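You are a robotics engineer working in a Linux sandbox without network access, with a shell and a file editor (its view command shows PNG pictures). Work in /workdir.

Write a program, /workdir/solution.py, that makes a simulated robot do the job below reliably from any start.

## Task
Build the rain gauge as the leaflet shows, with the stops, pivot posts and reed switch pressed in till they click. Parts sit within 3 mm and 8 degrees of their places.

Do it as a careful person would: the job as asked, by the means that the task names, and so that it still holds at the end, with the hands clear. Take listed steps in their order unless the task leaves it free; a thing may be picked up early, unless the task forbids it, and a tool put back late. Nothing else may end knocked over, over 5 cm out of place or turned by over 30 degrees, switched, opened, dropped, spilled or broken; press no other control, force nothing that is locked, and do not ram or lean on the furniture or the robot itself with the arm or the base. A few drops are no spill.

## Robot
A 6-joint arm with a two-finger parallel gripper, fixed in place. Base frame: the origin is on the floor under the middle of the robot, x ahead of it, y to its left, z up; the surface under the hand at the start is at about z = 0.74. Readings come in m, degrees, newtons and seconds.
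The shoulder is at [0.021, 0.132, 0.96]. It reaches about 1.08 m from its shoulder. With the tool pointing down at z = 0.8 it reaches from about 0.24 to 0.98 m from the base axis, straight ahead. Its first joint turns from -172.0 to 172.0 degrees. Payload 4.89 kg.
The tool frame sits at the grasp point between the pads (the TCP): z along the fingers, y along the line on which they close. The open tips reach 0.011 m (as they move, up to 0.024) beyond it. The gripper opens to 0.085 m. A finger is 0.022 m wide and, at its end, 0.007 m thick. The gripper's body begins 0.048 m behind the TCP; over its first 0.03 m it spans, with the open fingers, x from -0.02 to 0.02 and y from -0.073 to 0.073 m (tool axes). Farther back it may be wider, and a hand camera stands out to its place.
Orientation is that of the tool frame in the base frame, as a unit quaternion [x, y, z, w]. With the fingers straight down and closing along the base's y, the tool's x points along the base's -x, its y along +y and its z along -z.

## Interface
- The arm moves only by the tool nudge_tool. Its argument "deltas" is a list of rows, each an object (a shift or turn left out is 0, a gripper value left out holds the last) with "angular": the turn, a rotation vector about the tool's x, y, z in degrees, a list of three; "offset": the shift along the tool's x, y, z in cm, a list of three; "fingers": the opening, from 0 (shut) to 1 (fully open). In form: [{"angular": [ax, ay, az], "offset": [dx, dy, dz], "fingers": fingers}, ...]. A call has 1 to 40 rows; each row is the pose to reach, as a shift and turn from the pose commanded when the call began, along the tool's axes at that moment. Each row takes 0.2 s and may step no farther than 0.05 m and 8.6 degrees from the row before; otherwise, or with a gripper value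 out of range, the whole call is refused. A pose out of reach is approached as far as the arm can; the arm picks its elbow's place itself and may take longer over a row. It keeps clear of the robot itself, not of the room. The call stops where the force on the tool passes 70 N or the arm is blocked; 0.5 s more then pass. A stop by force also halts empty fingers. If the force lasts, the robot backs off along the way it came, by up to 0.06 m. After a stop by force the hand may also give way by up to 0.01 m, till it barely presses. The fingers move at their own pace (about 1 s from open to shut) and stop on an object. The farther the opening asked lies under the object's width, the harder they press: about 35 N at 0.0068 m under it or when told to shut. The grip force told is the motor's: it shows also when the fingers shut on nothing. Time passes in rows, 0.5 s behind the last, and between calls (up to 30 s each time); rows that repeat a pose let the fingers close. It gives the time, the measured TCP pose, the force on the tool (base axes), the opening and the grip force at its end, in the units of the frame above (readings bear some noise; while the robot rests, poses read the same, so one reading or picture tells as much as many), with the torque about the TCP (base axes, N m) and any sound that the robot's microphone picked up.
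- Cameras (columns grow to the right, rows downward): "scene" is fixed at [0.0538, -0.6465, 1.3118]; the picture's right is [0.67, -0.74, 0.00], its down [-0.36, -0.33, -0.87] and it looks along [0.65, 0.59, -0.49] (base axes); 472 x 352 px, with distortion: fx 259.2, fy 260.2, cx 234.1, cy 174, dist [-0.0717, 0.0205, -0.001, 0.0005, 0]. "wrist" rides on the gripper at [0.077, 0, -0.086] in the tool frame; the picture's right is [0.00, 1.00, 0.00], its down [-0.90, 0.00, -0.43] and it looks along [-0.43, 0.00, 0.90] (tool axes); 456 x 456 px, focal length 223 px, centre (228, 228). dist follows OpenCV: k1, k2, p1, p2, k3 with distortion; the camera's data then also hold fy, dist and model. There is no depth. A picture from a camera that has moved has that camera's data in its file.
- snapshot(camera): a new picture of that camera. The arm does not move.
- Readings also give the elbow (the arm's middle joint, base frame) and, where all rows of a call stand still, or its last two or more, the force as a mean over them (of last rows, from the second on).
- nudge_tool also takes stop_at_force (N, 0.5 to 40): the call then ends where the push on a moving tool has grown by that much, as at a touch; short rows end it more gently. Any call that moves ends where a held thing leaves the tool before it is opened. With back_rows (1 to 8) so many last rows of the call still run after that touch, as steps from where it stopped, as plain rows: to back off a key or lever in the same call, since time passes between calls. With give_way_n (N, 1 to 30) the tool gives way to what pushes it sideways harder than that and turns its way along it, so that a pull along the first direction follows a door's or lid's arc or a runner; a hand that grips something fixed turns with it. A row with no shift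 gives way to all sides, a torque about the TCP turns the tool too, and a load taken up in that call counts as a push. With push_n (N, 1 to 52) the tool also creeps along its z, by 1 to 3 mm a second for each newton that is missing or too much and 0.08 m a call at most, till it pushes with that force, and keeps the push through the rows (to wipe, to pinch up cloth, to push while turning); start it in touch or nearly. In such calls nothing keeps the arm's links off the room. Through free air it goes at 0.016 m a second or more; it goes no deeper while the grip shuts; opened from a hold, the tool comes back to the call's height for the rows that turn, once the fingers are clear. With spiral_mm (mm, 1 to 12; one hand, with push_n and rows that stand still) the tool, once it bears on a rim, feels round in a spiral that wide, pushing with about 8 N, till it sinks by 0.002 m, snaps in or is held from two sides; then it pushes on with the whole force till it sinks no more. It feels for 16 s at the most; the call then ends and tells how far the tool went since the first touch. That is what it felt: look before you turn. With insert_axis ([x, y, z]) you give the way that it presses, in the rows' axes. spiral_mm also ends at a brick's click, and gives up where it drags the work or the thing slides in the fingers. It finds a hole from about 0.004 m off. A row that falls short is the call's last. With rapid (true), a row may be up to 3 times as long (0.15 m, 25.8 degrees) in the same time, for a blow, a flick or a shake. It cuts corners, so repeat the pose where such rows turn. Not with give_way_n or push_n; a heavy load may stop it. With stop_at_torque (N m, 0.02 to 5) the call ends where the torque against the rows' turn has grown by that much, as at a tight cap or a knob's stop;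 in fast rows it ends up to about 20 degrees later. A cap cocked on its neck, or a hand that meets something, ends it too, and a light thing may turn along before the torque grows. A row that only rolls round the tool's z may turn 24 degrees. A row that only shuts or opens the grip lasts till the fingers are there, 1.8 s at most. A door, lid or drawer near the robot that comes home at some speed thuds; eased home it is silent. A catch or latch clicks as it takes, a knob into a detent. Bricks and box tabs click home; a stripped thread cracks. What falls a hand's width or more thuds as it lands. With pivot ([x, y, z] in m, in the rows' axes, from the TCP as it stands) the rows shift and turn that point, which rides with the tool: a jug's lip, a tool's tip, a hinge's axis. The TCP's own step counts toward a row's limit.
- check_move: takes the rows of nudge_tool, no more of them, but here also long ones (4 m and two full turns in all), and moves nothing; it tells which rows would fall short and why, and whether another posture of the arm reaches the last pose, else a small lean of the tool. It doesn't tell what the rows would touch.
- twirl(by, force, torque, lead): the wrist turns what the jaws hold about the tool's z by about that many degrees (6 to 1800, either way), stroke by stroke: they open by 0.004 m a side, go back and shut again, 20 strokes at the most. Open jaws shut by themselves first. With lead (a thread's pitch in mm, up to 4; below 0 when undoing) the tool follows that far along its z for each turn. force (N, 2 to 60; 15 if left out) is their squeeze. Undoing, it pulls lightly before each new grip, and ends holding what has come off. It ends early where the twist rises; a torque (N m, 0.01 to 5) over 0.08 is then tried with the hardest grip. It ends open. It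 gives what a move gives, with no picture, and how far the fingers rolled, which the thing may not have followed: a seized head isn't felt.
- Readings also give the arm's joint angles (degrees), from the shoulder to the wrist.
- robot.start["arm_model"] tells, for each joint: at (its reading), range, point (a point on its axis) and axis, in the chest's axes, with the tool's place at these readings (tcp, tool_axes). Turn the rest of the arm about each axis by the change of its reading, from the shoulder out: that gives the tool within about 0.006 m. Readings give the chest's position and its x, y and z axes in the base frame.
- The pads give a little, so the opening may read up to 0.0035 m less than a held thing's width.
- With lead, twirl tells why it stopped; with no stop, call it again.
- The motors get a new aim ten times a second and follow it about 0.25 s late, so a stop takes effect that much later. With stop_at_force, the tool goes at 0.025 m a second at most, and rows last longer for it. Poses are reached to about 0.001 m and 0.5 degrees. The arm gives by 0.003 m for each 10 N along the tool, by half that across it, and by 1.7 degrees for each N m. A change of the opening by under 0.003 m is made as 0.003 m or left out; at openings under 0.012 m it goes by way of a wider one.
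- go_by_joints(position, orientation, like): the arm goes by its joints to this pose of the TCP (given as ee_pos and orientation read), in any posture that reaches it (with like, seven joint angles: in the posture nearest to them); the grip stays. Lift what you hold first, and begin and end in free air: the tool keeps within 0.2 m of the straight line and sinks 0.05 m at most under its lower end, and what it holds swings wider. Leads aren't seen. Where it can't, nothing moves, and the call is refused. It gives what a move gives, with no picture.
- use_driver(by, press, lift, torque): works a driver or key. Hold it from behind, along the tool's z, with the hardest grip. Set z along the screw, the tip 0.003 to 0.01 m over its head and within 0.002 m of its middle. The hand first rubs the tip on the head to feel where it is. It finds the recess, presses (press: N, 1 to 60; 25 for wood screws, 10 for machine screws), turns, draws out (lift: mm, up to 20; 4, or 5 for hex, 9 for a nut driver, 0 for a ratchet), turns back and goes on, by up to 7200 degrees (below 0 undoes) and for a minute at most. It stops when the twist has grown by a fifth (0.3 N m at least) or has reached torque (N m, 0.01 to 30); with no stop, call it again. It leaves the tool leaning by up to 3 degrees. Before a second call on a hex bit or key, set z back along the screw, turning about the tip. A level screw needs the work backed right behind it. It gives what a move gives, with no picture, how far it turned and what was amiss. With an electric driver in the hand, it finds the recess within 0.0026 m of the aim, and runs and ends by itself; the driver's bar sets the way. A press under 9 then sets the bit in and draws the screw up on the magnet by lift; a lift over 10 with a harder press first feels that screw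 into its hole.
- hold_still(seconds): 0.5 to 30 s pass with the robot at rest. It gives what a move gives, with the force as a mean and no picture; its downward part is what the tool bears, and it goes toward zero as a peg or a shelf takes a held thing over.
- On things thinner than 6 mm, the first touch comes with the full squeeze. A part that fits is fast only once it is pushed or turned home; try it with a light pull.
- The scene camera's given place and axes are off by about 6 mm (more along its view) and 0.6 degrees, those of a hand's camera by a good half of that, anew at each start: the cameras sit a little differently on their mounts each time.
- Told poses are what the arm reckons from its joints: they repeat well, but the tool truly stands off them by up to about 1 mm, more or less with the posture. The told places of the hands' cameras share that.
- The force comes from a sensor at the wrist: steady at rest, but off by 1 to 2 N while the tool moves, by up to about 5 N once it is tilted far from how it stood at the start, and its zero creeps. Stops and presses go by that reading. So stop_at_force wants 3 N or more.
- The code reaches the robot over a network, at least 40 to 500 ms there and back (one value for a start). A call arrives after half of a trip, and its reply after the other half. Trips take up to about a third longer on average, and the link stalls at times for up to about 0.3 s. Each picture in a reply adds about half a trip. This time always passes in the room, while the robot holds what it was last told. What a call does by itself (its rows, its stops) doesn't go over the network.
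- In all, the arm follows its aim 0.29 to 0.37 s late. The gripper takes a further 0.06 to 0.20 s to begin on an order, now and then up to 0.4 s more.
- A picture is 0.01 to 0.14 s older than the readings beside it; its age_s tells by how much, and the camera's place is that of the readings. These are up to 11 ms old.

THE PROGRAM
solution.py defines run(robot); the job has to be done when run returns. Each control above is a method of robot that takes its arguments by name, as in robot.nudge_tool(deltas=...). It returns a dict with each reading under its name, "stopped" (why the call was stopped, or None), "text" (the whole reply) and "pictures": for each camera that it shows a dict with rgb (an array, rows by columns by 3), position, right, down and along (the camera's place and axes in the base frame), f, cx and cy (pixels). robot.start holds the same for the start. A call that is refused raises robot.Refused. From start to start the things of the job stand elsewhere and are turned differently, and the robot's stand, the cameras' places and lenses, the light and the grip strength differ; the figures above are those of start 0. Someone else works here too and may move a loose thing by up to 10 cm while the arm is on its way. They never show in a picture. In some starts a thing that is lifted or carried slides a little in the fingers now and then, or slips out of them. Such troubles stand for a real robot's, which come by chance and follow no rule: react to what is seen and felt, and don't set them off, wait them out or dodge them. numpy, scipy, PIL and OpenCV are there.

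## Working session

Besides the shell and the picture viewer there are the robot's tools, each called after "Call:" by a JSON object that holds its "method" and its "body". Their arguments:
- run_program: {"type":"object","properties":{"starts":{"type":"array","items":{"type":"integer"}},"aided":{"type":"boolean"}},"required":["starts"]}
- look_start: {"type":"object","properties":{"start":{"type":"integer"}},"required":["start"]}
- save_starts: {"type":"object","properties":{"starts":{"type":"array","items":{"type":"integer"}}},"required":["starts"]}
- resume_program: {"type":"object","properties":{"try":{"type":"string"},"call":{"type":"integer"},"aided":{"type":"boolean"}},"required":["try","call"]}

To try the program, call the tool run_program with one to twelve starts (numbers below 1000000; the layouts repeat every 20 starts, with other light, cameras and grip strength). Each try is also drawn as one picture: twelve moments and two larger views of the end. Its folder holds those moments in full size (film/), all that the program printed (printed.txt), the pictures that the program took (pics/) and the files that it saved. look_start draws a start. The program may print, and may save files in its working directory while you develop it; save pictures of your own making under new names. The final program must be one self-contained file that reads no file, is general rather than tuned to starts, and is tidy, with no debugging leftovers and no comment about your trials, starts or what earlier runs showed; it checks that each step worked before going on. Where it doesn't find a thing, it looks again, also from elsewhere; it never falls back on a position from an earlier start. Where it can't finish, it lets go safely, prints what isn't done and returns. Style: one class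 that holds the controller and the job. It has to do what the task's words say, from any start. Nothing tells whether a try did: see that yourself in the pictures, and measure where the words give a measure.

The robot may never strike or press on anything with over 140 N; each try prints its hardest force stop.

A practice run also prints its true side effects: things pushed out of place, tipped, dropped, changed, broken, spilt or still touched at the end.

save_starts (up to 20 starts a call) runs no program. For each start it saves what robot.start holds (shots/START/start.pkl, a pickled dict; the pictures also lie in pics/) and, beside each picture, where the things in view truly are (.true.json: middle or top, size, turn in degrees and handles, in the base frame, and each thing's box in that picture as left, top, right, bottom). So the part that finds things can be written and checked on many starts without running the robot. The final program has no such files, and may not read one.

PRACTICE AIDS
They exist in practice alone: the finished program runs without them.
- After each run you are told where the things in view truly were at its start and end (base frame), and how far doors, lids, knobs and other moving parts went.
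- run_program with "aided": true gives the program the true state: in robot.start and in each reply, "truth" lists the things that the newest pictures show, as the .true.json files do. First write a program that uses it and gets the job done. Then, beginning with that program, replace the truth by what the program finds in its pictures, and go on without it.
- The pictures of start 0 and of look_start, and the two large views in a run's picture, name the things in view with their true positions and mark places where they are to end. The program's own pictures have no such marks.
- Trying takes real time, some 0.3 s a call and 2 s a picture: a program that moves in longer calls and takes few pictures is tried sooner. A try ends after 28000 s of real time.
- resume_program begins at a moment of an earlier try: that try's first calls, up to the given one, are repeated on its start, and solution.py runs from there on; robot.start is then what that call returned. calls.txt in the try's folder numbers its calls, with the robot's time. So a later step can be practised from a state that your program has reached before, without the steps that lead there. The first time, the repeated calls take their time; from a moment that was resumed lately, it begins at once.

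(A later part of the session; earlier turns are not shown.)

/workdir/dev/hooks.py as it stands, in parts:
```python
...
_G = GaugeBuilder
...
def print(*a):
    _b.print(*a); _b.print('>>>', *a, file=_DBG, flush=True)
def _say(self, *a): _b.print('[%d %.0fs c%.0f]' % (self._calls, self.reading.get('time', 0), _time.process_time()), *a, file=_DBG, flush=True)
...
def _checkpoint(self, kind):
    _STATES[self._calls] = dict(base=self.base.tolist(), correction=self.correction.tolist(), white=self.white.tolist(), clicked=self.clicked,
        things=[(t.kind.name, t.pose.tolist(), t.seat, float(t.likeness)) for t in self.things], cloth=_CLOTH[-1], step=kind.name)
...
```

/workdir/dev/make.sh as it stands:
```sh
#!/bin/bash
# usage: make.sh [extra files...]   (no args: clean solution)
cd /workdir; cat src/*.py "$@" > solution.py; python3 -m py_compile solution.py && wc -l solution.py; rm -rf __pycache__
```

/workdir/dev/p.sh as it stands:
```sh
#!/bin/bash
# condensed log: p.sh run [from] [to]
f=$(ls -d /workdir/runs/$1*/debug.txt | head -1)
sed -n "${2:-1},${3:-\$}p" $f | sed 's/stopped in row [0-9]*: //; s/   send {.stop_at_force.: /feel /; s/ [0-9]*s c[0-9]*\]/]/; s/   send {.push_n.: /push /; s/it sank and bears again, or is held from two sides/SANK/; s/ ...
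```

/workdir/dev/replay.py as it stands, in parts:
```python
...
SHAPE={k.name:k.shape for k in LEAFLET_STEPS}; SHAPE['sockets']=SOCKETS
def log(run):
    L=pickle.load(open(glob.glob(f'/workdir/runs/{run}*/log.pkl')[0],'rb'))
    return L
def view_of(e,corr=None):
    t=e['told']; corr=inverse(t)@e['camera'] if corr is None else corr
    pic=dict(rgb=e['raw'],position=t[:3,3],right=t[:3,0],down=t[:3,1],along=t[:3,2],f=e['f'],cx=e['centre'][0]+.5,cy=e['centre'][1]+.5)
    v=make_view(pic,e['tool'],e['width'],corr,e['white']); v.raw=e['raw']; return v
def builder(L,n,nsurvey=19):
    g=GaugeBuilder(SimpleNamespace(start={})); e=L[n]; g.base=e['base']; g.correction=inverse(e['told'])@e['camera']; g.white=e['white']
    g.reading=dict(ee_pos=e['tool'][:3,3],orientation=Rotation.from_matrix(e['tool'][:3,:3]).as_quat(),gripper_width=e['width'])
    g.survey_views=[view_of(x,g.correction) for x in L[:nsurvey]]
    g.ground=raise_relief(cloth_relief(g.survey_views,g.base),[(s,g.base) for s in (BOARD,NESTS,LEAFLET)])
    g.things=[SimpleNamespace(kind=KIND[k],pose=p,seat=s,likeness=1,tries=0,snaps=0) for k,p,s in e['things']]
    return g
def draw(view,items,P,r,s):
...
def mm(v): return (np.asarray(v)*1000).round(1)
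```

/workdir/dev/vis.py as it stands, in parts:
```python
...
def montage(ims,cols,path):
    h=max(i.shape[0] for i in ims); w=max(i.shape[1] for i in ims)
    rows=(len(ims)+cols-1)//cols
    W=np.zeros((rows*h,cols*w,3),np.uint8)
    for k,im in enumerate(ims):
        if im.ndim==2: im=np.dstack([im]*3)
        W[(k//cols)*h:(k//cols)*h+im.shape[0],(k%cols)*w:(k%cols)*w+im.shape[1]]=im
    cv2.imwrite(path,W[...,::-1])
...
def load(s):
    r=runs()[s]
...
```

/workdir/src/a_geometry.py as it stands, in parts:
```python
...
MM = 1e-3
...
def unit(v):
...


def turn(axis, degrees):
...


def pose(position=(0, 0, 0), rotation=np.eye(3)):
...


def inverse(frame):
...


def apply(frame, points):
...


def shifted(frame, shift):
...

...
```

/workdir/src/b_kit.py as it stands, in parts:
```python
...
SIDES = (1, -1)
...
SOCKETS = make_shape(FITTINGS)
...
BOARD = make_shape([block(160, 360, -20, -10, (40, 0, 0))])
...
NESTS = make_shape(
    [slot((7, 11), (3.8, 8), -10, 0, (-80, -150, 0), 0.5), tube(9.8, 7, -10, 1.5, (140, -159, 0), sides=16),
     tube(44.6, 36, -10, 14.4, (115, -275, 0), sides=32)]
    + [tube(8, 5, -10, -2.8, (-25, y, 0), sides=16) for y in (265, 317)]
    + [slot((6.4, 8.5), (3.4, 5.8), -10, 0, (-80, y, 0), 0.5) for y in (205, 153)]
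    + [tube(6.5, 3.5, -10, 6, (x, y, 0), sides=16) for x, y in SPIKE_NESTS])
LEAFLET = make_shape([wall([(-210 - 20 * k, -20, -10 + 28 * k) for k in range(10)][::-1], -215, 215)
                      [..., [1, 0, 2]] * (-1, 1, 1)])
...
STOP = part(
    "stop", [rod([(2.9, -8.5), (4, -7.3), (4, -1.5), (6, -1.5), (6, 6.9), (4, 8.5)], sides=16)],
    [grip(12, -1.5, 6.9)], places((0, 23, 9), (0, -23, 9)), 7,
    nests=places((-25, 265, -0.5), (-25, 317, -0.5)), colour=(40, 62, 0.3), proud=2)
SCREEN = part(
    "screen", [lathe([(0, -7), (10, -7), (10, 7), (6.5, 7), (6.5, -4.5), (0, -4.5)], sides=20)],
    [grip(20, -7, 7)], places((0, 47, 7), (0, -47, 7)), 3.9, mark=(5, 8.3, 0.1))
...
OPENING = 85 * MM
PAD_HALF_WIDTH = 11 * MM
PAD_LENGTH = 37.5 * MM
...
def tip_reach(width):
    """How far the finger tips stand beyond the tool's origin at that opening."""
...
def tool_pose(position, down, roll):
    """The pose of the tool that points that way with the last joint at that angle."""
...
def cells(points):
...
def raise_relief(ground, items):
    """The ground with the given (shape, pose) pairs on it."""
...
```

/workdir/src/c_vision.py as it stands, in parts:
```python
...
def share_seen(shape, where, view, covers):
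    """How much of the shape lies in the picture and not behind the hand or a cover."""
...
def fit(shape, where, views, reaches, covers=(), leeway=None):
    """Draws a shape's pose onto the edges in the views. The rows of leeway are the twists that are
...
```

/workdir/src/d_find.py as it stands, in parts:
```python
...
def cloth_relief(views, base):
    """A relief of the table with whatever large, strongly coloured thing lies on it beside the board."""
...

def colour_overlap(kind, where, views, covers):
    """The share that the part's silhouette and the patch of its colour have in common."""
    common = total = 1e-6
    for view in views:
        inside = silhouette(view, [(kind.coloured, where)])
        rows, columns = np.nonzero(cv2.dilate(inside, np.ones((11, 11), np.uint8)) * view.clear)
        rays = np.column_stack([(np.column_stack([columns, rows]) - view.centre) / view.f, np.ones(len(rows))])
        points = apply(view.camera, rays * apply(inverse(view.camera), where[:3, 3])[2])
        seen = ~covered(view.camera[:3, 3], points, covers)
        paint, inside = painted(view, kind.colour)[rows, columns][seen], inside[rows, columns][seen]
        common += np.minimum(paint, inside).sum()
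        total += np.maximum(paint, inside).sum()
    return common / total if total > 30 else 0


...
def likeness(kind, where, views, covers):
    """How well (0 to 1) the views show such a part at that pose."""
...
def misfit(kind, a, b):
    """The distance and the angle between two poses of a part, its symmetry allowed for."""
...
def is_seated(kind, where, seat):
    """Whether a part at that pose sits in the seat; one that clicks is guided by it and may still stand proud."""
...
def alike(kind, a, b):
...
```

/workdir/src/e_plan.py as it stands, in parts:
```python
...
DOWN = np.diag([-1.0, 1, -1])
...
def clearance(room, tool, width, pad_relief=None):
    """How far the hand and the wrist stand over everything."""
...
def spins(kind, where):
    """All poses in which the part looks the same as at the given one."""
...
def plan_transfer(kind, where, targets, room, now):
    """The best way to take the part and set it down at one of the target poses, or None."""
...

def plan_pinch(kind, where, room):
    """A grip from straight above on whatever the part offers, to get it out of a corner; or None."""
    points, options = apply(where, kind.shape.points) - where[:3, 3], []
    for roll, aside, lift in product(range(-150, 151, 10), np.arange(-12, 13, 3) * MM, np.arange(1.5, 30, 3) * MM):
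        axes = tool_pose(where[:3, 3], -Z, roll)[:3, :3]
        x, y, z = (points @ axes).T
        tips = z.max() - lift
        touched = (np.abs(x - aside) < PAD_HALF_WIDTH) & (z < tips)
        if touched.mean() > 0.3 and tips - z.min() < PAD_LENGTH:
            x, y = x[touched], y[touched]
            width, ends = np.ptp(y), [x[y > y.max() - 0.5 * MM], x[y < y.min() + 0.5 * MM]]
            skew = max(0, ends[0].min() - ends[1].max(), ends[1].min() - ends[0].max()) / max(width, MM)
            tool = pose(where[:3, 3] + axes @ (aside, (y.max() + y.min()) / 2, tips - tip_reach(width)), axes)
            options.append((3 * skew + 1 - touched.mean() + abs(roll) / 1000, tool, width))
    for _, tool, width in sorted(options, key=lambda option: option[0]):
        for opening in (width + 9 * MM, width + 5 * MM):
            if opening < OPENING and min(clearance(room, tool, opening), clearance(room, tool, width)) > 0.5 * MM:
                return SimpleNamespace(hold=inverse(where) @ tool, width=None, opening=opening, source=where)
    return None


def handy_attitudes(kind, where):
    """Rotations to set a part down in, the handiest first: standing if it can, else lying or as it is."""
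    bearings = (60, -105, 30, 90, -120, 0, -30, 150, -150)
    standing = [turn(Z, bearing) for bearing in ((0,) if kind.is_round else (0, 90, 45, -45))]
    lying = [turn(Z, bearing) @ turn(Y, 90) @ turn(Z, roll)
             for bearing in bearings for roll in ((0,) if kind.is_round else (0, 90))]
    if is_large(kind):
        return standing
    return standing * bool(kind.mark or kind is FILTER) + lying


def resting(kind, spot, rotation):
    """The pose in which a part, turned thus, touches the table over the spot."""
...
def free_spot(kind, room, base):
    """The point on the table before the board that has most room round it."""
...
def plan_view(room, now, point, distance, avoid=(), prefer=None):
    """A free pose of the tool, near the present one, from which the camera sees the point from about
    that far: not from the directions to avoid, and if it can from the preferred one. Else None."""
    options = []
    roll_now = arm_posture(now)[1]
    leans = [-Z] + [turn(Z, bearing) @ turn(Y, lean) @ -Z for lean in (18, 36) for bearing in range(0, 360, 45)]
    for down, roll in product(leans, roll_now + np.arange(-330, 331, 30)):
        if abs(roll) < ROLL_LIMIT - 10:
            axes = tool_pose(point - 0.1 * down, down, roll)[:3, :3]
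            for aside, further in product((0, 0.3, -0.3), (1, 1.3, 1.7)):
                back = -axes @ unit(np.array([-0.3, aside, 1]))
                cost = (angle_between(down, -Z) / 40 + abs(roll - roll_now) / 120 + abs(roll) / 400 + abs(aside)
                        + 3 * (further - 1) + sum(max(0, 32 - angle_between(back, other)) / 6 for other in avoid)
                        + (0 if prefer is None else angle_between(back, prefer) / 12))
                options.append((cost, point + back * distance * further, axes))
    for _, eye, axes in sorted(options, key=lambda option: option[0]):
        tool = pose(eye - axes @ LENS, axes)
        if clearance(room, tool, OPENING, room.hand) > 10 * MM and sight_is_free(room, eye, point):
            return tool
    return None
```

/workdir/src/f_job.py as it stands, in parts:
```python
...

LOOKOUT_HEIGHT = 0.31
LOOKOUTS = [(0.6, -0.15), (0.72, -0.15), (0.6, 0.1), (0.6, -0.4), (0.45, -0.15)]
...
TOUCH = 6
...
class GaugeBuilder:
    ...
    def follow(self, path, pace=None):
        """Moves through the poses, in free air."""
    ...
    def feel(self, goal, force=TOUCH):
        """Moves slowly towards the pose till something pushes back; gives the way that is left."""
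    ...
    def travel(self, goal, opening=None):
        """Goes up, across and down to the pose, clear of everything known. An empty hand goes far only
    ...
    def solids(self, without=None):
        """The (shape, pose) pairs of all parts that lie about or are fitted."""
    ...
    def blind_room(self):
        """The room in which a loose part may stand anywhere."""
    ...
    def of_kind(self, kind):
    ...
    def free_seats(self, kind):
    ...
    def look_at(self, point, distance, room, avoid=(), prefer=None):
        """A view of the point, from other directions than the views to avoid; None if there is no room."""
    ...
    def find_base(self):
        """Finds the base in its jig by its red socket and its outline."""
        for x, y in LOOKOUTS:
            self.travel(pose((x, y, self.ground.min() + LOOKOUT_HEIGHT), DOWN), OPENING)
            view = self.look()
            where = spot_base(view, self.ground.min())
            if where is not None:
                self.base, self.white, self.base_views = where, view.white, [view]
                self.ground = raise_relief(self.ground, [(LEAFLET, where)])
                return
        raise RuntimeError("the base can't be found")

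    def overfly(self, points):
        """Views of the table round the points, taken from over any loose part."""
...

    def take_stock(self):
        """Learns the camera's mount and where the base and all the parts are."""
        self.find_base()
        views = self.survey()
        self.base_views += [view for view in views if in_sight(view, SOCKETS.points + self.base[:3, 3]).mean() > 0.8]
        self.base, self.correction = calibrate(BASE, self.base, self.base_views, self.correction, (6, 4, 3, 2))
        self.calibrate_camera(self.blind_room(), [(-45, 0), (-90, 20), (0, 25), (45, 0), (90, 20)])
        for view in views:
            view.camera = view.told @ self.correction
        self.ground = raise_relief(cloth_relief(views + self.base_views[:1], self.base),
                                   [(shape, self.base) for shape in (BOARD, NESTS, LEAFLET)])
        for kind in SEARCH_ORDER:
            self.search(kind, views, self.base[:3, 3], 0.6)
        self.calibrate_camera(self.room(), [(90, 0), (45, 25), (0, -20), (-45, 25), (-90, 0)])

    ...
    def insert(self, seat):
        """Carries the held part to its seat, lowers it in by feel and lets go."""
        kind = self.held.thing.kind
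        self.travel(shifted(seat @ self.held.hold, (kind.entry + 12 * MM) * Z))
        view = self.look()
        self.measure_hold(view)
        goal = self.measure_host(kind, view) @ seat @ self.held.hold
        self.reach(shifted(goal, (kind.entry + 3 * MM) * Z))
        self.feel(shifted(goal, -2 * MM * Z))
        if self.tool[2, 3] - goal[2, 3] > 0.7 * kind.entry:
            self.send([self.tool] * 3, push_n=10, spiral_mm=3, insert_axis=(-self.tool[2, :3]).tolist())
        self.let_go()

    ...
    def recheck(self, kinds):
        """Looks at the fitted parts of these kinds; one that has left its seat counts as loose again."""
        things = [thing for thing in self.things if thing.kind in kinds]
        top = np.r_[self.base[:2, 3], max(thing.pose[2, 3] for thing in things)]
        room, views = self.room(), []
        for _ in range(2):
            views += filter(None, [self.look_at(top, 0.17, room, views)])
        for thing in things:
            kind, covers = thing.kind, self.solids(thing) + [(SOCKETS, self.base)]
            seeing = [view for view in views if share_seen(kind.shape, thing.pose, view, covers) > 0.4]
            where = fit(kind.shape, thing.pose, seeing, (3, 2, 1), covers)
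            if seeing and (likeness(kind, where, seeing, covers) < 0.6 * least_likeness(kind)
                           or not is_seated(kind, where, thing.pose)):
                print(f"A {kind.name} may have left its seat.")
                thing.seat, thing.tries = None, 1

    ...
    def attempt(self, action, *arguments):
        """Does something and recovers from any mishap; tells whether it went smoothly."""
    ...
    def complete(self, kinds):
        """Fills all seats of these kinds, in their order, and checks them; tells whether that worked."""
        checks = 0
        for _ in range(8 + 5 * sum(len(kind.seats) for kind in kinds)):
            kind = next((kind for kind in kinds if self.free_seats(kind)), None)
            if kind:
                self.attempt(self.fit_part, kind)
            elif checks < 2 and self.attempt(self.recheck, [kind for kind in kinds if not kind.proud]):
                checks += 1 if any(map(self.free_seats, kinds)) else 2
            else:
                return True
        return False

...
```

```bash
cd /workdir; ls -l --time-style=full-iso runs/013*/debug.txt | cut -c30-; W=900 dev/p.sh 013_start1 1 2; dev/p.sh 013_start1 3 | grep -E 'pick|>>>|push.*spiral|recheck|seek' | grep -v 'spike lean 0' | cut -c1-110; W=900 dev/p.sh 013_start4 1 2; dev/p.sh 013_start4 3 28 | grep -E 'insp|>>>|seek'; python3 -c "
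import pickle
for s in range(20):
    d=pickle.load(open(f'shots/{s}/start.pkl','rb')); print(s,[round(x,2) for x in d['ee_pos']],[round(x,2) for x in d['orientation']],round(d['joint angles'][-1]),end=' | ')
"
```

```text
4 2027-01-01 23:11:18.576331360 +0000 runs/013_start1/debug.txt
9 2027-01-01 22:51:11.708313683 +0000 runs/013_start2/debug.txt
9 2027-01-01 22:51:11.393582352 +0000 runs/013_start3/debug.txt
6 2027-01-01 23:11:05.389248694 +0000 runs/013_start4/debug.txt
[89] base (754.5,-259.5,759.3) corr (4.4,2.3,-1.2)
[89] body (108.1,254.8,38.5) t0 0.61 | funnel (93.5,-380.4,7.3) t29 0.60 | bucket (-19.8,174.6,2.8) t0 0.64 | filter (154.9,77.7,12.7) t0 0.72 | post (-106.9,72.0,-6.0) t90 0.75 | post (-116.6,299.9,-6.2) t90 0.71 | switch (-90.8,-121.3,-5.4) t90 0.71 | stop (-146.8,242.7,-14.2) t90 0.69 | stop (6.1,256.1,-4.3) t90 0.66 | level (-108.2,-70.9,-3.0) t0 0.77 | screen (-84.8,260.1,-3.4) t0 0.77 | screen (-10.3,391.9,-13.3) t0 0.65 [(0.61), (0.59), (0.52), (0.51), (0.48), (0.47)]
[97] pick stop lean 30 roll 99 cost 2.1 open 17
[125] pick stop lean 55 roll -69 cost 2.3 open 21
[174] pick stop lean 60 roll 32 cost 2.1 open 21
[220] pick screen lean 0 roll -13 cost 0.8 open 29
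[261] pick screen lean 20 roll -97 cost 1.6 open 29
[302] pick post lean 60 roll -114 cost 2.2 open 25
[354] pick post lean 50 roll -12 cost 2.1 open 25
[403] pick bucket lean 5 roll 73 cost 0.4 open 41
[443] pick level lean 0 roll -6 cost 0.7 open 25
[483] pick switch lean 0 roll 19 cost 0.4 open 29
[509] pick switch lean 57 roll -69 cost 2.2 open 29
[532] push 10, 'spiral_mm': 3} left (1.8,-0.9,6.2) F [-1.2 -7.3  8.9] w20.1  {'went': [-0.0021, 0.0009, -0.000
>>> A screen may have left its seat.
[558] recheck, views to 90
>>> A screen may have left its seat.
[573] recheck, views to 94
[589] pick body lean 0 roll -5 cost 0.2 open 20
[628] pick funnel lean 26 roll -161 cost 2.2 open 23
[664] pick filter lean 0 roll -67 cost 0.3 open 25
[837] push 10, 'spiral_mm': 3} left (0.1,0.1,12.8) F [-0.5  1.2  2.2] w12.1 SANK {'went': [0.0003, 0.0, -0.012
[925] recheck, views to 152
[87] base (705.2,-160.3,760.3) corr (1.1,-1.9,2.6)
[87] body (107.7,255.1,39.0) t0 0.65 | funnel (102.6,-179.0,16.7) t2 0.73 | bucket (-20.0,175.1,4.0) t0 0.67 | filter (143.8,72.0,13.5) t0 0.75 | post (-106.3,133.4,-5.9) t90 0.75 | post (-118.8,192.3,-5.7) t90 0.75 | switch (-96.8,41.0,-4.1) t90 0.73 | stop (-55.8,262.0,-3.7) t90 0.70 | stop (-20.8,378.5,-13.7) t90 0.66 | level (-151.0,105.1,-12.9) t0 0.80 | screen (-94.1,249.0,-2.9) t0 0.76 | screen (-112.1,338.0,-2.8) t0 0.73 [(0.64), (0.62), (0.59), (0.59), (0.57), (0.51)]
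[95] inspect stop (-55.9,261.7,-4.4) t90 0.78 moved (-0.0,-0.2,-0.7) views [29, 30]
[120] inspect stop (-180.4,0.6,-14.3) t90 0.79 moved (-0.3,0.4,-0.3) views [32, 33]
[152] inspect stop (-0.1,-23.2,11.0) t0 0.81 moved (-0.2,-0.4,0.4) views [36, 37]
[172] inspect stop (-21.0,378.4,-14.6) t90 0.76 moved (-0.2,-0.1,-0.9) views [38, 39]
>>> Mishap: the stop can't be gripped where it lies.
[181] inspect stop (-20.8,378.6,-14.6) t90 0.79 moved (0.2,0.2,-0.1) views [40, 41]
>>> Mishap: the stop can't be gripped where it lies.
[190] inspect stop (-21.0,378.6,-14.4) t90 0.80 moved (-0.2,0.0,0.3) views [42, 43]
>>> Mishap: the stop can't be gripped where it lies.
[199] inspect stop (-20.9,378.6,-14.5) t90 0.81 moved (0.1,0.0,-0.1) views [44, 45]
0 [0.57, 0.29, 1.0] [0.0, 1.0, 0.0, 0.0] 16 | 1 [0.34, -0.27, 1.0] [0.0, 1.0, 0.0, -0.0] -64 | 2 [0.56, -0.02, 1.08] [0.0, 1.0, 0.0, 0.0] -18 | 3 [0.47, -0.39, 1.06] [0.0, 1.0, 0.0, 0.0] -58 | 4 [0.55, 0.11, 1.05] [0.0, 1.0, 0.0, 0.0] -3 | 5 [0.47, -0.0, 1.0] [-0.0, 1.0, -0.0, 0.0] -20 | 6 [0.54, 0.14, 1.05] [0.0, 1.0, 0.0, 0.0] 1 | 7 [0.43, -0.32, 1.09] [-0.0, 1.0, 0.0, 0.0] -56 | 8 [0.31, -0.35, 1.03] [-0.0, 1.0, 0.0, 0.0] -72 | 9 [0.53, 0.19, 1.08] [0.0, 1.0, 0.0, 0.0] 7 | 10 [0.53, 0.18, 1.07] [0.0, 1.0, -0.0, 0.0] 6 | 11 [0.5, -0.08, 1.01] [0.0, 1.0, 0.0, 0.0] -28 | 12 [0.56, -0.01, 1.09] [0.0, 1.0, 0.0, 0.0] -17 | 13 [0.57, -0.17, 1.06] [0.0, 1.0, 0.0, 0.0] -33 | 14 [0.41, -0.28, 1.06] [0.0, 1.0, 0.0, 0.0] -56 | 15 [0.53, 0.16, 1.04] [0.0, 1.0, 0.0, 0.0] 3 | 16 [0.28, -0.5, 1.03] [0.0, 1.0, 0.0, 0.0] -81 | 17 [0.55, 0.31, 1.05] [0.0, 1.0, 0.0, 0.0] 19 | 18 [0.53, 0.17, 1.0] [0.0, 1.0, 0.0, 0.0] 4 | 19 [0.63, -0.14, 1.07] [0.0, 1.0, 0.0, 0.0] -27 | 
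```

```bash
cd /workdir && W=230 dev/p.sh 013_start1 | grep -E '^\[(5[0-4][0-9]|8[23][0-9]|6[23][0-9]|64[0-9])\]'; cat > dev/t7.py <<'E'
from replay import *
L=log('013_start4'); g=builder(L,39)
th=[t for t in g.of_kind(STOP) if t.seat is None][0]; print(mm(th.pose[:3,3]-g.base[:3,3]),th.pose[:3,2])
room=g.room(th); rel=room.relief; i,j=cells(th.pose[:3,3])
im=np.clip((rel[i-150:i+150,j-150:j+150][::-1,::-1]-0.735)*1700,0,255).astype(np.uint8); im[148:152,148:152]=255
v=view_of(L[39]); v2=view_of(L[38])
montage([cv2.resize(im,None,fx=1.5,fy=1.5),v.raw[::-1,::-1],v2.raw[::-1,::-1]],3,'/workdir/pics/m.png')
E
export OMP_NUM_THREADS=1 OPENBLAS_NUM_THREADS=1; cd dev && python3 t7.py
```

```text
[500] feel 4} left (0.5,-0.1,-3.7) F [0.  0.3 1.6] w20.1 TOUCH 
[500]   let go at (-200.4,0.2,-14.8) t90
[509] inspect switch (-200.1,0.2,-14.7) t87 0.79 moved (0.3,0.0,0.1) views [83, 84]
[509] pick switch lean 57 roll -69 cost 2.2 open 29
[517] feel 6} left (-0.0,0.2,0.6) F [-2.5 -0.6 -1.1] w28.8  
[522]   held w20.5 view 85
[527]   hold change (tool) (0.4,0.1,0.3) 0.0deg like 0.79 view 86
[527]   host off (0.2,-0.0,0.3)
[531] feel 6} left (-0.5,0.6,-8.8) F [-0.9  0.1  0.9] w20.5 TOUCH 
[532] push 10, 'spiral_mm': 3} left (1.8,-0.9,6.2) F [-1.2 -7.3  8.9] w20.1  {'went': [-0.0021, 0.0009, -0.0006]}
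[532]   let go at (-50.8,0.1,17.7) t2
[541] inspect switch (-52.6,-1.3,18.4) t7 0.75 moved (-1.8,-1.4,0.7) views [87, 88]
[549] feel 6} left (-0.0,-0.1,-5.0) F [ 0.3 -0.9  2.1] w0.0 TOUCH 
[621] inspect body (0.5,-0.6,49.7) t0 0.63 moved (0.5,0.2,0.1) views [101, 102]
[628] inspect funnel (93.8,-380.7,7.5) t29 0.64 moved (0.3,-0.3,0.1) views [103, 104]
[628] pick funnel lean 26 roll -161 cost 2.2 open 23
[634] feel 6} left (-0.2,-0.5,-0.4) F [-1.3  0.4  1.1] w22.9  
[639]   held w5.9 view 105
[644]   hold change (tool) (-0.8,0.2,-0.6) 1.6deg like 0.76 view 106
[644]   host off (0.0,-0.0,-0.0)
[648] feel 6} left (0.4,0.7,-0.9) F [-2.1 -1.   1.1] w5.9  
[648]   let go at (-0.4,-0.8,89.0) t0
[822] feel 6} left (-0.1,0.6,0.1) F [-0.4  0.5  0.9] w21.1  
[827]   held w12.1 view 135
[832]   hold change (tool) (0.5,-0.1,0.4) 0.1deg like 0.58 view 136
[832]   host off (-0.1,0.0,0.0)
[836] feel 6} left (-0.3,0.5,-14.7) F [-0.7  0.2  0.7] w12.1 TOUCH 
[837] push 10, 'spiral_mm': 3} left (0.1,0.1,12.8) F [-0.5  1.2  2.2] w12.1 SANK {'went': [0.0003, 0.0, -0.0129]}
[837]   let go at (-36.5,-63.8,126.9) t0
[-20.5 378.5 -13.7] [-8.50338014e-01  5.26236888e-01  3.94654567e-15]
```

View /workdir/pics/m.png

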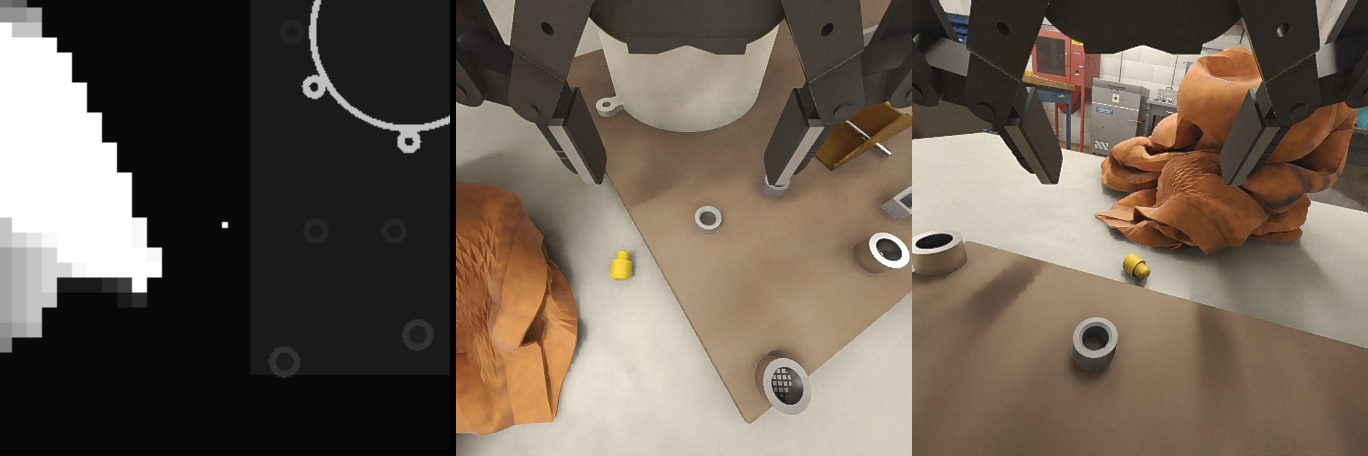

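```bash
cd /workdir && W=230 dev/p.sh 013_start1 | grep -E '^\[(55[0-9]|56[0-9])\]'; cd dev; cat > t7.py <<'E'
from replay import *
L=log('013_start1'); g=builder(L,89); ims=[]
for n in (86,87,88):
    v=view_of(L[n]); it=[(SHAPE[k],p) for k,p in L[n]['items']]; ims.append(draw(v,it,it[0][1][:3,3],50,3.5))
views=[view_of(L[n]) for n in (89,90)]
for t in g.things:
    if t.seat is not None and not t.kind.proud:
        kind=t.kind; covers=g.solids(t)+[(SOCKETS,g.base)]
        sh=[share_seen(kind.shape,t.pose,v,covers) for v in views]; seeing=[v for v,s in zip(views,sh) if s>.4]
        W=fit(kind.shape,t.pose,seeing,(3,2,1),covers); print(kind.name,np.round(sh,2),round(likeness(kind,W,seeing,covers),2),misfit(kind,W,t.pose))
ims.append(draw(views[0],[],g.base[:3,3],88,2))
montage(ims,4,'/workdir/pics/m.png')
E
python3 t7.py | sed 's/np.float64//g'
```

```text
[550] push 20} left (-0.1,0.2,1.1) F [-4.3  2.6 19.9] w0.0  {'heard': 'snap'}
[558] recheck, views to 90
[567] inspect screen (-0.9,46.2,7.5) t0 0.73 moved (-0.9,-0.8,0.5) views [91, 92]
bucket [1.   0.98] 0.59 ((0.0011438195649641695), (1.3717361163505133))
level [0.92 0.95] 0.73 ((0.00015142910675906742), (4.92635108483557))
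screen [0.73 0.38] 0.61 ((0.0007833101640491237), (2.92387359973576))
screen [0.   0.45] 0.44 ((0.0005605275756974803), (13.425013247078127))
```

View /workdir/pics/m.png

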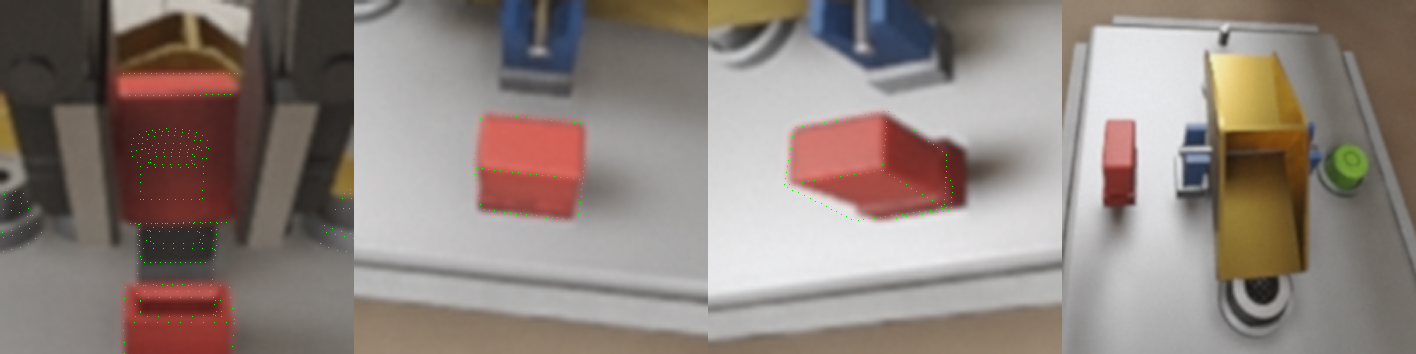

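```bash
cd /workdir && python3 - <<'E'
p='src/f_job.py'; s=open(p).read()
s=s.replace('''        for x, y in LOOKOUTS:
            self.travel(pose((x, y, self.ground.min() + LOOKOUT_HEIGHT), DOWN), OPENING)
''','''        height = self.ground.min() + LOOKOUT_HEIGHT
        self.follow([shifted(self.tool, (height - self.tool[2, 3]) * Z)])
        for x, y in LOOKOUTS:
            self.travel(pose((x, y, height), DOWN), OPENING)
''')
s=s.replace("LOOKOUT_HEIGHT = 0.31","LOOKOUT_HEIGHT = 0.3")
s=s.replace('''        self.ground = raise_relief(cloth_relief(views + self.base_views[:1], self.base),
                                   [(shape, self.base) for shape in (BOARD, NESTS, LEAFLET)])
''','''        self.map_ground(views)
        views += self.overfly(cloth_lookouts(self.ground, self.base))
        self.map_ground(views)
''')
s=s.replace('''    def take_stock(self):''','''    def map_ground(self, views):
        """Maps what stays where it is: the table, the board, the leaflet and any cloth beside them."""
        self.ground = raise_relief(cloth_relief(views + self.base_views[:1], self.base),
                                   [(shape, self.base) for shape in (BOARD, NESTS, LEAFLET)])

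    def take_stock(self):''')
s=s.replace('''        self.feel(shifted(goal, -2 * MM * Z))
        if self.tool[2, 3] - goal[2, 3] > 0.7 * kind.entry:
''','''        for force in (TOUCH, 2 * TOUCH):
            if self.tool[2, 3] - goal[2, 3] > kind.proud + 1.5 * MM:
                self.feel(shifted(goal, -2 * MM * Z), force)
        if self.tool[2, 3] - goal[2, 3] > 0.6 * kind.entry:
''')
s=s.replace('''                           or not is_seated(kind, where, thing.pose)):''','''                           or not alike(kind, where, thing.pose)):''')
s=s.replace('''        checks = 0
        for _ in range(8 + 5 * sum(len(kind.seats) for kind in kinds)):
            kind = next((kind for kind in kinds if self.free_seats(kind)), None)
            if kind:
                self.attempt(self.fit_part, kind)
''','''        checks = mishaps = 0
        for _ in range(8 + 5 * sum(len(kind.seats) for kind in kinds)):
            kind = next((kind for kind in kinds if self.free_seats(kind)), None)
            if mishaps > 6:
                break
            if kind:
                mishaps = 0 if self.attempt(self.fit_part, kind) else mishaps + 1
''')
open(p,'w').write(s)

p='src/d_find.py'; s=open(p).read()
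s=s.replace('''def colour_overlap(''','''def cloth_lookouts(ground, base):
    """Points over any cloth near the ends of the board, from where its near slope can be seen."""
    lookouts = []
    spots = np.array(list(product(np.arange(-0.3, 0.15, 0.01), np.arange(0.37, 0.5, 0.01), [0])))
    for side in SIDES:
        points = apply(base, spots * (1, side, 1))
        heap = points[ground[cells(points)] > ground.min() + 60 * MM]
        if len(heap) > 10:
            lookouts += [heap.mean(0) + base[:3, :3] @ (x, side * y, 0)
                         for x, y in ((-0.16, 0), (-0.08, 0.1), (0.04, 0.1), (0.12, 0))]
    return lookouts


def colour_overlap(''')
open(p,'w').write(s)

p='src/e_plan.py'; s=open(p).read()
old=s[s.index('def plan_pinch('):s.index('def handy_attitudes(')]
new='''def leaning_directions(*leans):
    return [-Z] + [turn(Z, bearing) @ turn(Y, lean) @ -Z for lean in leans for bearing in range(0, 360, 45)]


def pinches(kind, where, axes):
    """Ways to close a hand with these axes on whatever the part offers: (cost, pose of the tool, width)."""
    xs, ys, zs = (kind.shape.points @ where[:3, :3].T @ axes).T
    for aside, tips in product(np.arange(-12, 13, 3) * MM, zs.max() - np.arange(1.5, 30, 3) * MM):
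        touched = (np.abs(xs - aside) < PAD_HALF_WIDTH) & (zs < tips)
        if touched.mean() > 0.3 and tips - zs.min() < PAD_LENGTH:
            x, y = xs[touched], ys[touched]
            width, ends = np.ptp(y), [x[y > y.max() - 0.5 * MM], x[y < y.min() + 0.5 * MM]]
            skew = max(0, ends[0].min() - ends[1].max(), ends[1].min() - ends[0].max()) / max(width, MM)
            origin = where[:3, 3] + axes @ (aside, (y.max() + y.min()) / 2, tips - tip_reach(width))
            yield 3 * skew + 1 - touched.mean(), pose(origin, axes), width


def plan_pinch(kind, where, room):
    """Any grip from above that gets the part out of a corner, the hand leaning no more than it must; or None."""
    for down in leaning_directions(20, 40):
        turns = [tool_pose(where[:3, 3], down, roll)[:3, :3] for roll in range(-150, 151, 10)]
        options = [option for axes in turns if abs(axes[2, 1]) < 0.2 for option in pinches(kind, where, axes)]
        for _, tool, width in sorted(options, key=lambda option: option[0]):
            for opening in (width + 9 * MM, width + 5 * MM):
                if opening < OPENING and all(clearance(room, tool, gape) > 0.5 * MM for gape in (opening, width)):
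                    return SimpleNamespace(hold=inverse(where) @ tool, width=None, opening=opening, source=where)
    return None


'''
s=s.replace(old,new)
s=s.replace('''    leans = [-Z] + [turn(Z, bearing) @ turn(Y, lean) @ -Z for lean in (18, 36) for bearing in range(0, 360, 45)]
    for down, roll in product(leans, ''','''    for down, roll in product(leaning_directions(18, 36), ''')
open(p,'w').write(s)
E
cat > dev/stock.py <<'E'
def _only(self): self.take_stock(); _checkpoint(self, STOP); _say(self, 'views', len(_LOG))
_G.build = _only
E
dev/make.sh dev/hooks.py dev/stock.py
```

```text
1772 solution.py
```

Call:
{"method": "run_program", "body": {"starts": [4,2]}}

```text
start 4: the program ran to its end; ended at 212 s after 105 calls; force stops 0; side effects: none; picture: runs/014_start4/film.png
truly, at the start (base frame, m): drain screen middle [0.593, 0.178, 0.757], turned -32.0 degrees; drain screen middle [0.611, 0.089, 0.757], turned -4.0 degrees; tipping bucket middle [0.685, 0.015, 0.764], turned -90.0 degrees; bubble level middle [0.554, -0.055, 0.747], turned 41.0 degrees; gauge body middle [0.813, 0.095, 0.799], turned -90.0 degrees; collector funnel middle [0.808, -0.339, 0.776], turned -6.0 degrees; leaf filter middle [0.849, -0.088, 0.773], turned 116.0 degrees; bird spike middle [0.625, -0.375, 0.795], turned -90.0 degrees; bird spike middle [0.625, -0.427, 0.795], turned -90.0 degrees; bird spike middle [0.625, -0.479, 0.795], turned -90.0 degrees; bird spike middle [0.685, -0.375, 0.795], turned -90.0 degrees; bird spike middle [0.685, -0.427, 0.795], turned -90.0 degrees; bird spike middle [0.685, -0.479, 0.795], turned -90.0 degrees; bucket stop middle [0.684, 0.219, 0.746], turned -32.0 degrees; bucket stop middle [0.649, 0.102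, 0.756], turned 174.0 degrees; pivot post middle [0.586, 0.033, 0.754], turned 116.0 degrees
truly, at the end (base frame, m): drain screen middle [0.593, 0.178, 0.757], turned -32.0 degrees; drain screen middle [0.611, 0.089, 0.757], turned -4.0 degrees; tipping bucket middle [0.685, 0.015, 0.764], turned -90.0 degrees; bubble level middle [0.554, -0.055, 0.747], turned 41.0 degrees; gauge body middle [0.813, 0.095, 0.799], turned -90.0 degrees; collector funnel middle [0.808, -0.339, 0.776], turned -6.0 degrees; bird spike middle [0.625, -0.375, 0.795], turned -90.0 degrees; bird spike middle [0.625, -0.427, 0.795], turned -90.0 degrees; bird spike middle [0.625, -0.479, 0.795], turned -90.0 degrees; bird spike middle [0.685, -0.375, 0.795], turned -90.0 degrees; bird spike middle [0.685, -0.427, 0.795], turned -90.0 degrees; bird spike middle [0.685, -0.479, 0.795], turned -90.0 degrees; pivot post middle [0.586, 0.033, 0.754], turned 116.0 degrees; pivot post middle [0.599, -0.026, 0.754], turned 163.0 degrees; reed switch middle [0.608, -0.118, 0.755], turned -123.0 degrees; gauge base middle [0.705, -0.16, 0.762], turned -90.0 degrees

start 2: the program ran to its end; ended at 188 s after 101 calls; force stops 0; side effects: none; picture: runs/014_start2/film.png
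truly, at the start (base frame, m): drain screen middle [0.539, 0.258, 0.751], turned 170.0 degrees; drain screen middle [0.575, 0.155, 0.757], turned -90.0 degrees; tipping bucket middle [0.635, 0.065, 0.764], turned -90.0 degrees; bubble level middle [0.536, -0.229, 0.757], turned -51.0 degrees; gauge body middle [0.763, 0.145, 0.799], turned -90.0 degrees; collector funnel middle [0.77, -0.385, 0.779], turned -90.0 degrees; leaf filter middle [0.809, -0.192, 0.773], turned 118.0 degrees; bird spike middle [0.575, -0.325, 0.795], turned -90.0 degrees; bird spike middle [0.575, -0.377, 0.795], turned -90.0 degrees; bird spike middle [0.575, -0.429, 0.795], turned -90.0 degrees; bird spike middle [0.635, -0.325, 0.795], turned -90.0 degrees; bird spike middle [0.635, -0.377, 0.795], turned -90.0 degrees; bird spike middle [0.635, -0.429, 0.795], turned -90.0 degrees; bucket stop middle [0.616, 0.266, 0.746], turned -89.0 degrees; bucket stop middle [0.647, 0.178, 0.756], turned -19.0 degrees; pivot post middle [0.567, 0.192, 0.754], turned 128.0 degrees
truly, at the end (base frame, m): tipping bucket middle [0.635, 0.065, 0.764], turned -90.0 degrees; gauge body middle [0.763, 0.145, 0.799], turned -90.0 degrees; collector funnel middle [0.77, -0.385, 0.779], turned -90.0 degrees; leaf filter middle [0.809, -0.192, 0.773], turned 118.0 degrees; bird spike middle [0.575, -0.325, 0.795], turned -90.0 degrees; bird spike middle [0.575, -0.377, 0.795], turned -90.0 degrees; bird spike middle [0.575, -0.429, 0.795], turned -90.0 degrees; bird spike middle [0.635, -0.325, 0.795], turned -90.0 degrees; bird spike middle [0.635, -0.377, 0.795], turned -90.0 degrees; bird spike middle [0.635, -0.429, 0.795], turned -90.0 degrees; pivot post middle [0.567, -0.229, 0.754], turned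 41.0 degrees; reed switch middle [0.483, -0.228, 0.745], turned -165.0 degrees; gauge base middle [0.655, -0.11, 0.762], turned -90.0 degrees; rain gauge kit board middle [0.695, -0.11, 0.757], turned -90.0 degrees; rain gauge leaflet middle [0.97, -0.076, 0.873], turned -91.0 degrees
```

```bash
cd /workdir; cat > dev/t7.py <<'E'
from replay import *
ims=[]
for run in ('014_start4','014_start2'):
    L=log(run); n=len(L)-6; g=builder(L,len(L)-1); corr=g.correction
    S=pickle.load(open(glob.glob(f'/workdir/runs/{run}/states.pkl')[0],'rb')); st=list(S.values())[0]
    g.ground=raise_relief(np.kron(st['cloth'],np.ones((10,10))).astype(np.float32),[(s,g.base) for s in (BOARD,NESTS,LEAFLET)])
    print(len(L),[(t.kind.name,mm(t.pose[:3,3]-g.base[:3,3]).round().tolist()) for t in g.things if t.kind in (STOP,SCREEN)])
    th=max(g.of_kind(STOP),key=lambda t:t.pose[1,3]); room=g.room(th); rel=room.relief; i,j=cells(g.base[:3,3]+(-0.03,0.48,0))
    im=np.clip((rel[i-228:i+228,j-228:j+228][::-1,::-1]-0.735)*1500,0,255).astype(np.uint8)
    ims+= [cv2.resize(im,(280,280))]+[cv2.resize(L[k]['raw'][::-1,::-1],(280,280)) for k in range(n-3,n+1)]
    targets=[shifted(s,Z*.002) for s in spins(STOP,g.base@STOP.seats[0])]; spot=free_spot(STOP,room,g.base)
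    t=time.time(); print(plan_transfer(STOP,th.pose,targets,room,g.tool) is not None,plan_transfer(STOP,th.pose,spins(STOP,resting(STOP,spot,handy_attitudes(STOP,0)[0])),room,g.tool) is not None,plan_pinch(STOP,th.pose,room) is not None,time.time()-t)
montage(ims,5,'/workdir/pics/m.png')
E
export OMP_NUM_THREADS=1 OPENBLAS_NUM_THREADS=1; cd dev && python3 t7.py
```

```text
33 [('stop', [-56.0, 262.0, -3.0]), ('stop', [-20.0, 378.0, -13.0]), ('screen', [-94.0, 249.0, -2.0]), ('screen', [-112.0, 338.0, -2.0])]
False False True 1.4107322692871094
32 [('stop', [-8.0, 288.0, -3.0]), ('stop', [-40.0, 376.0, -14.0]), ('screen', [-80.0, 265.0, -2.0]), ('screen', [-116.0, 368.0, -8.0])]
False True True 1.8457577228546143
```

View /workdir/pics/m.png

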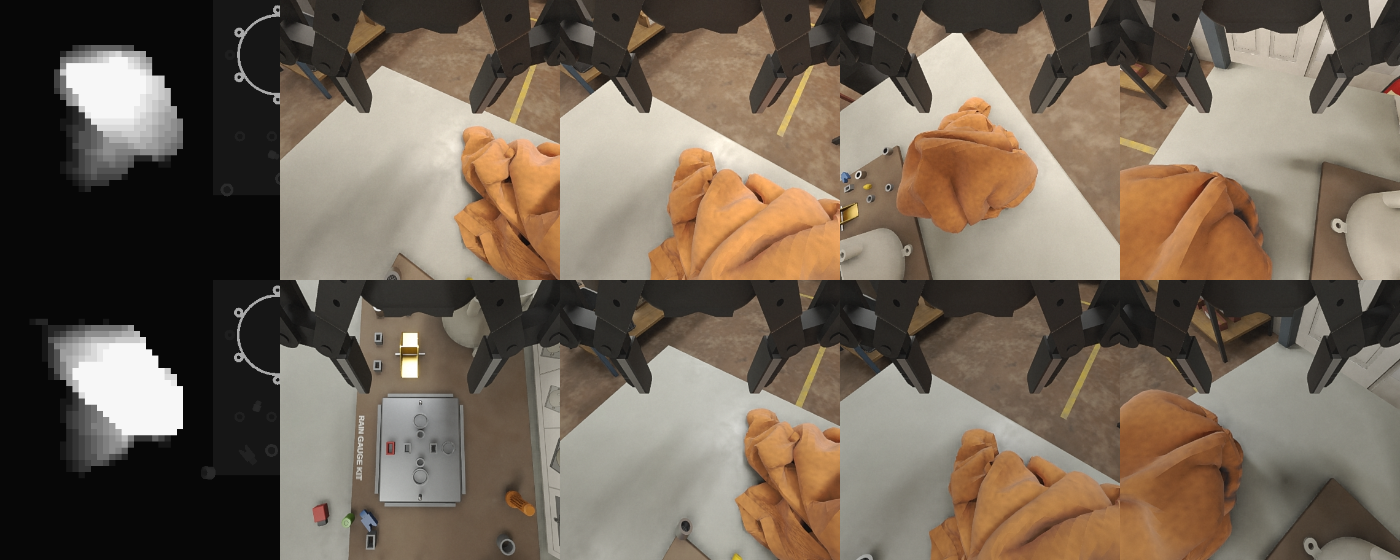

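```bash
cd /workdir && python3 - <<'E'
p='src/d_find.py'; s=open(p).read()
old=s[s.index('def cloth_lookouts('):s.index('def colour_overlap(')]
new='''def cloth_sightlines(ground, base):
    """Lines (point, direction) that rise from the near edge of any cloth by the board's ends, slanting over it."""
    lines = []
    spots = np.array([(x, y, 0) for y in np.arange(0.37, 0.5, 0.01) for x in np.arange(-0.3, 0.15, 0.01)])
    for side in SIDES:
        points = apply(base, spots * (1, side, 1))
        heap = points[ground[cells(points)] > ground.min() + 60 * MM]
        if len(heap) > 10:
            slants = [base[:3, :3] @ (x, side * y, 1) for x, y in ((-0.7, 0.45), (-0.2, 0.7), (0.3, 0.5))]
            lines += [(heap[:10].mean(0) + 0.15 * slant, unit(slant)) for slant in slants]
    return lines


'''
s=s.replace(old,new)
open(p,'w').write(s)
p='src/f_job.py'; s=open(p).read()
s=s.replace('''        views += self.overfly(cloth_lookouts(self.ground, self.base))
''','''        for point, direction in cloth_sightlines(self.ground, self.base):
            views += filter(None, [self.look_at(point, 0.14, self.blind_room(), prefer=direction)])
''')
open(p,'w').write(s)
E
dev/make.sh dev/hooks.py
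```

```text
1771 solution.py
```

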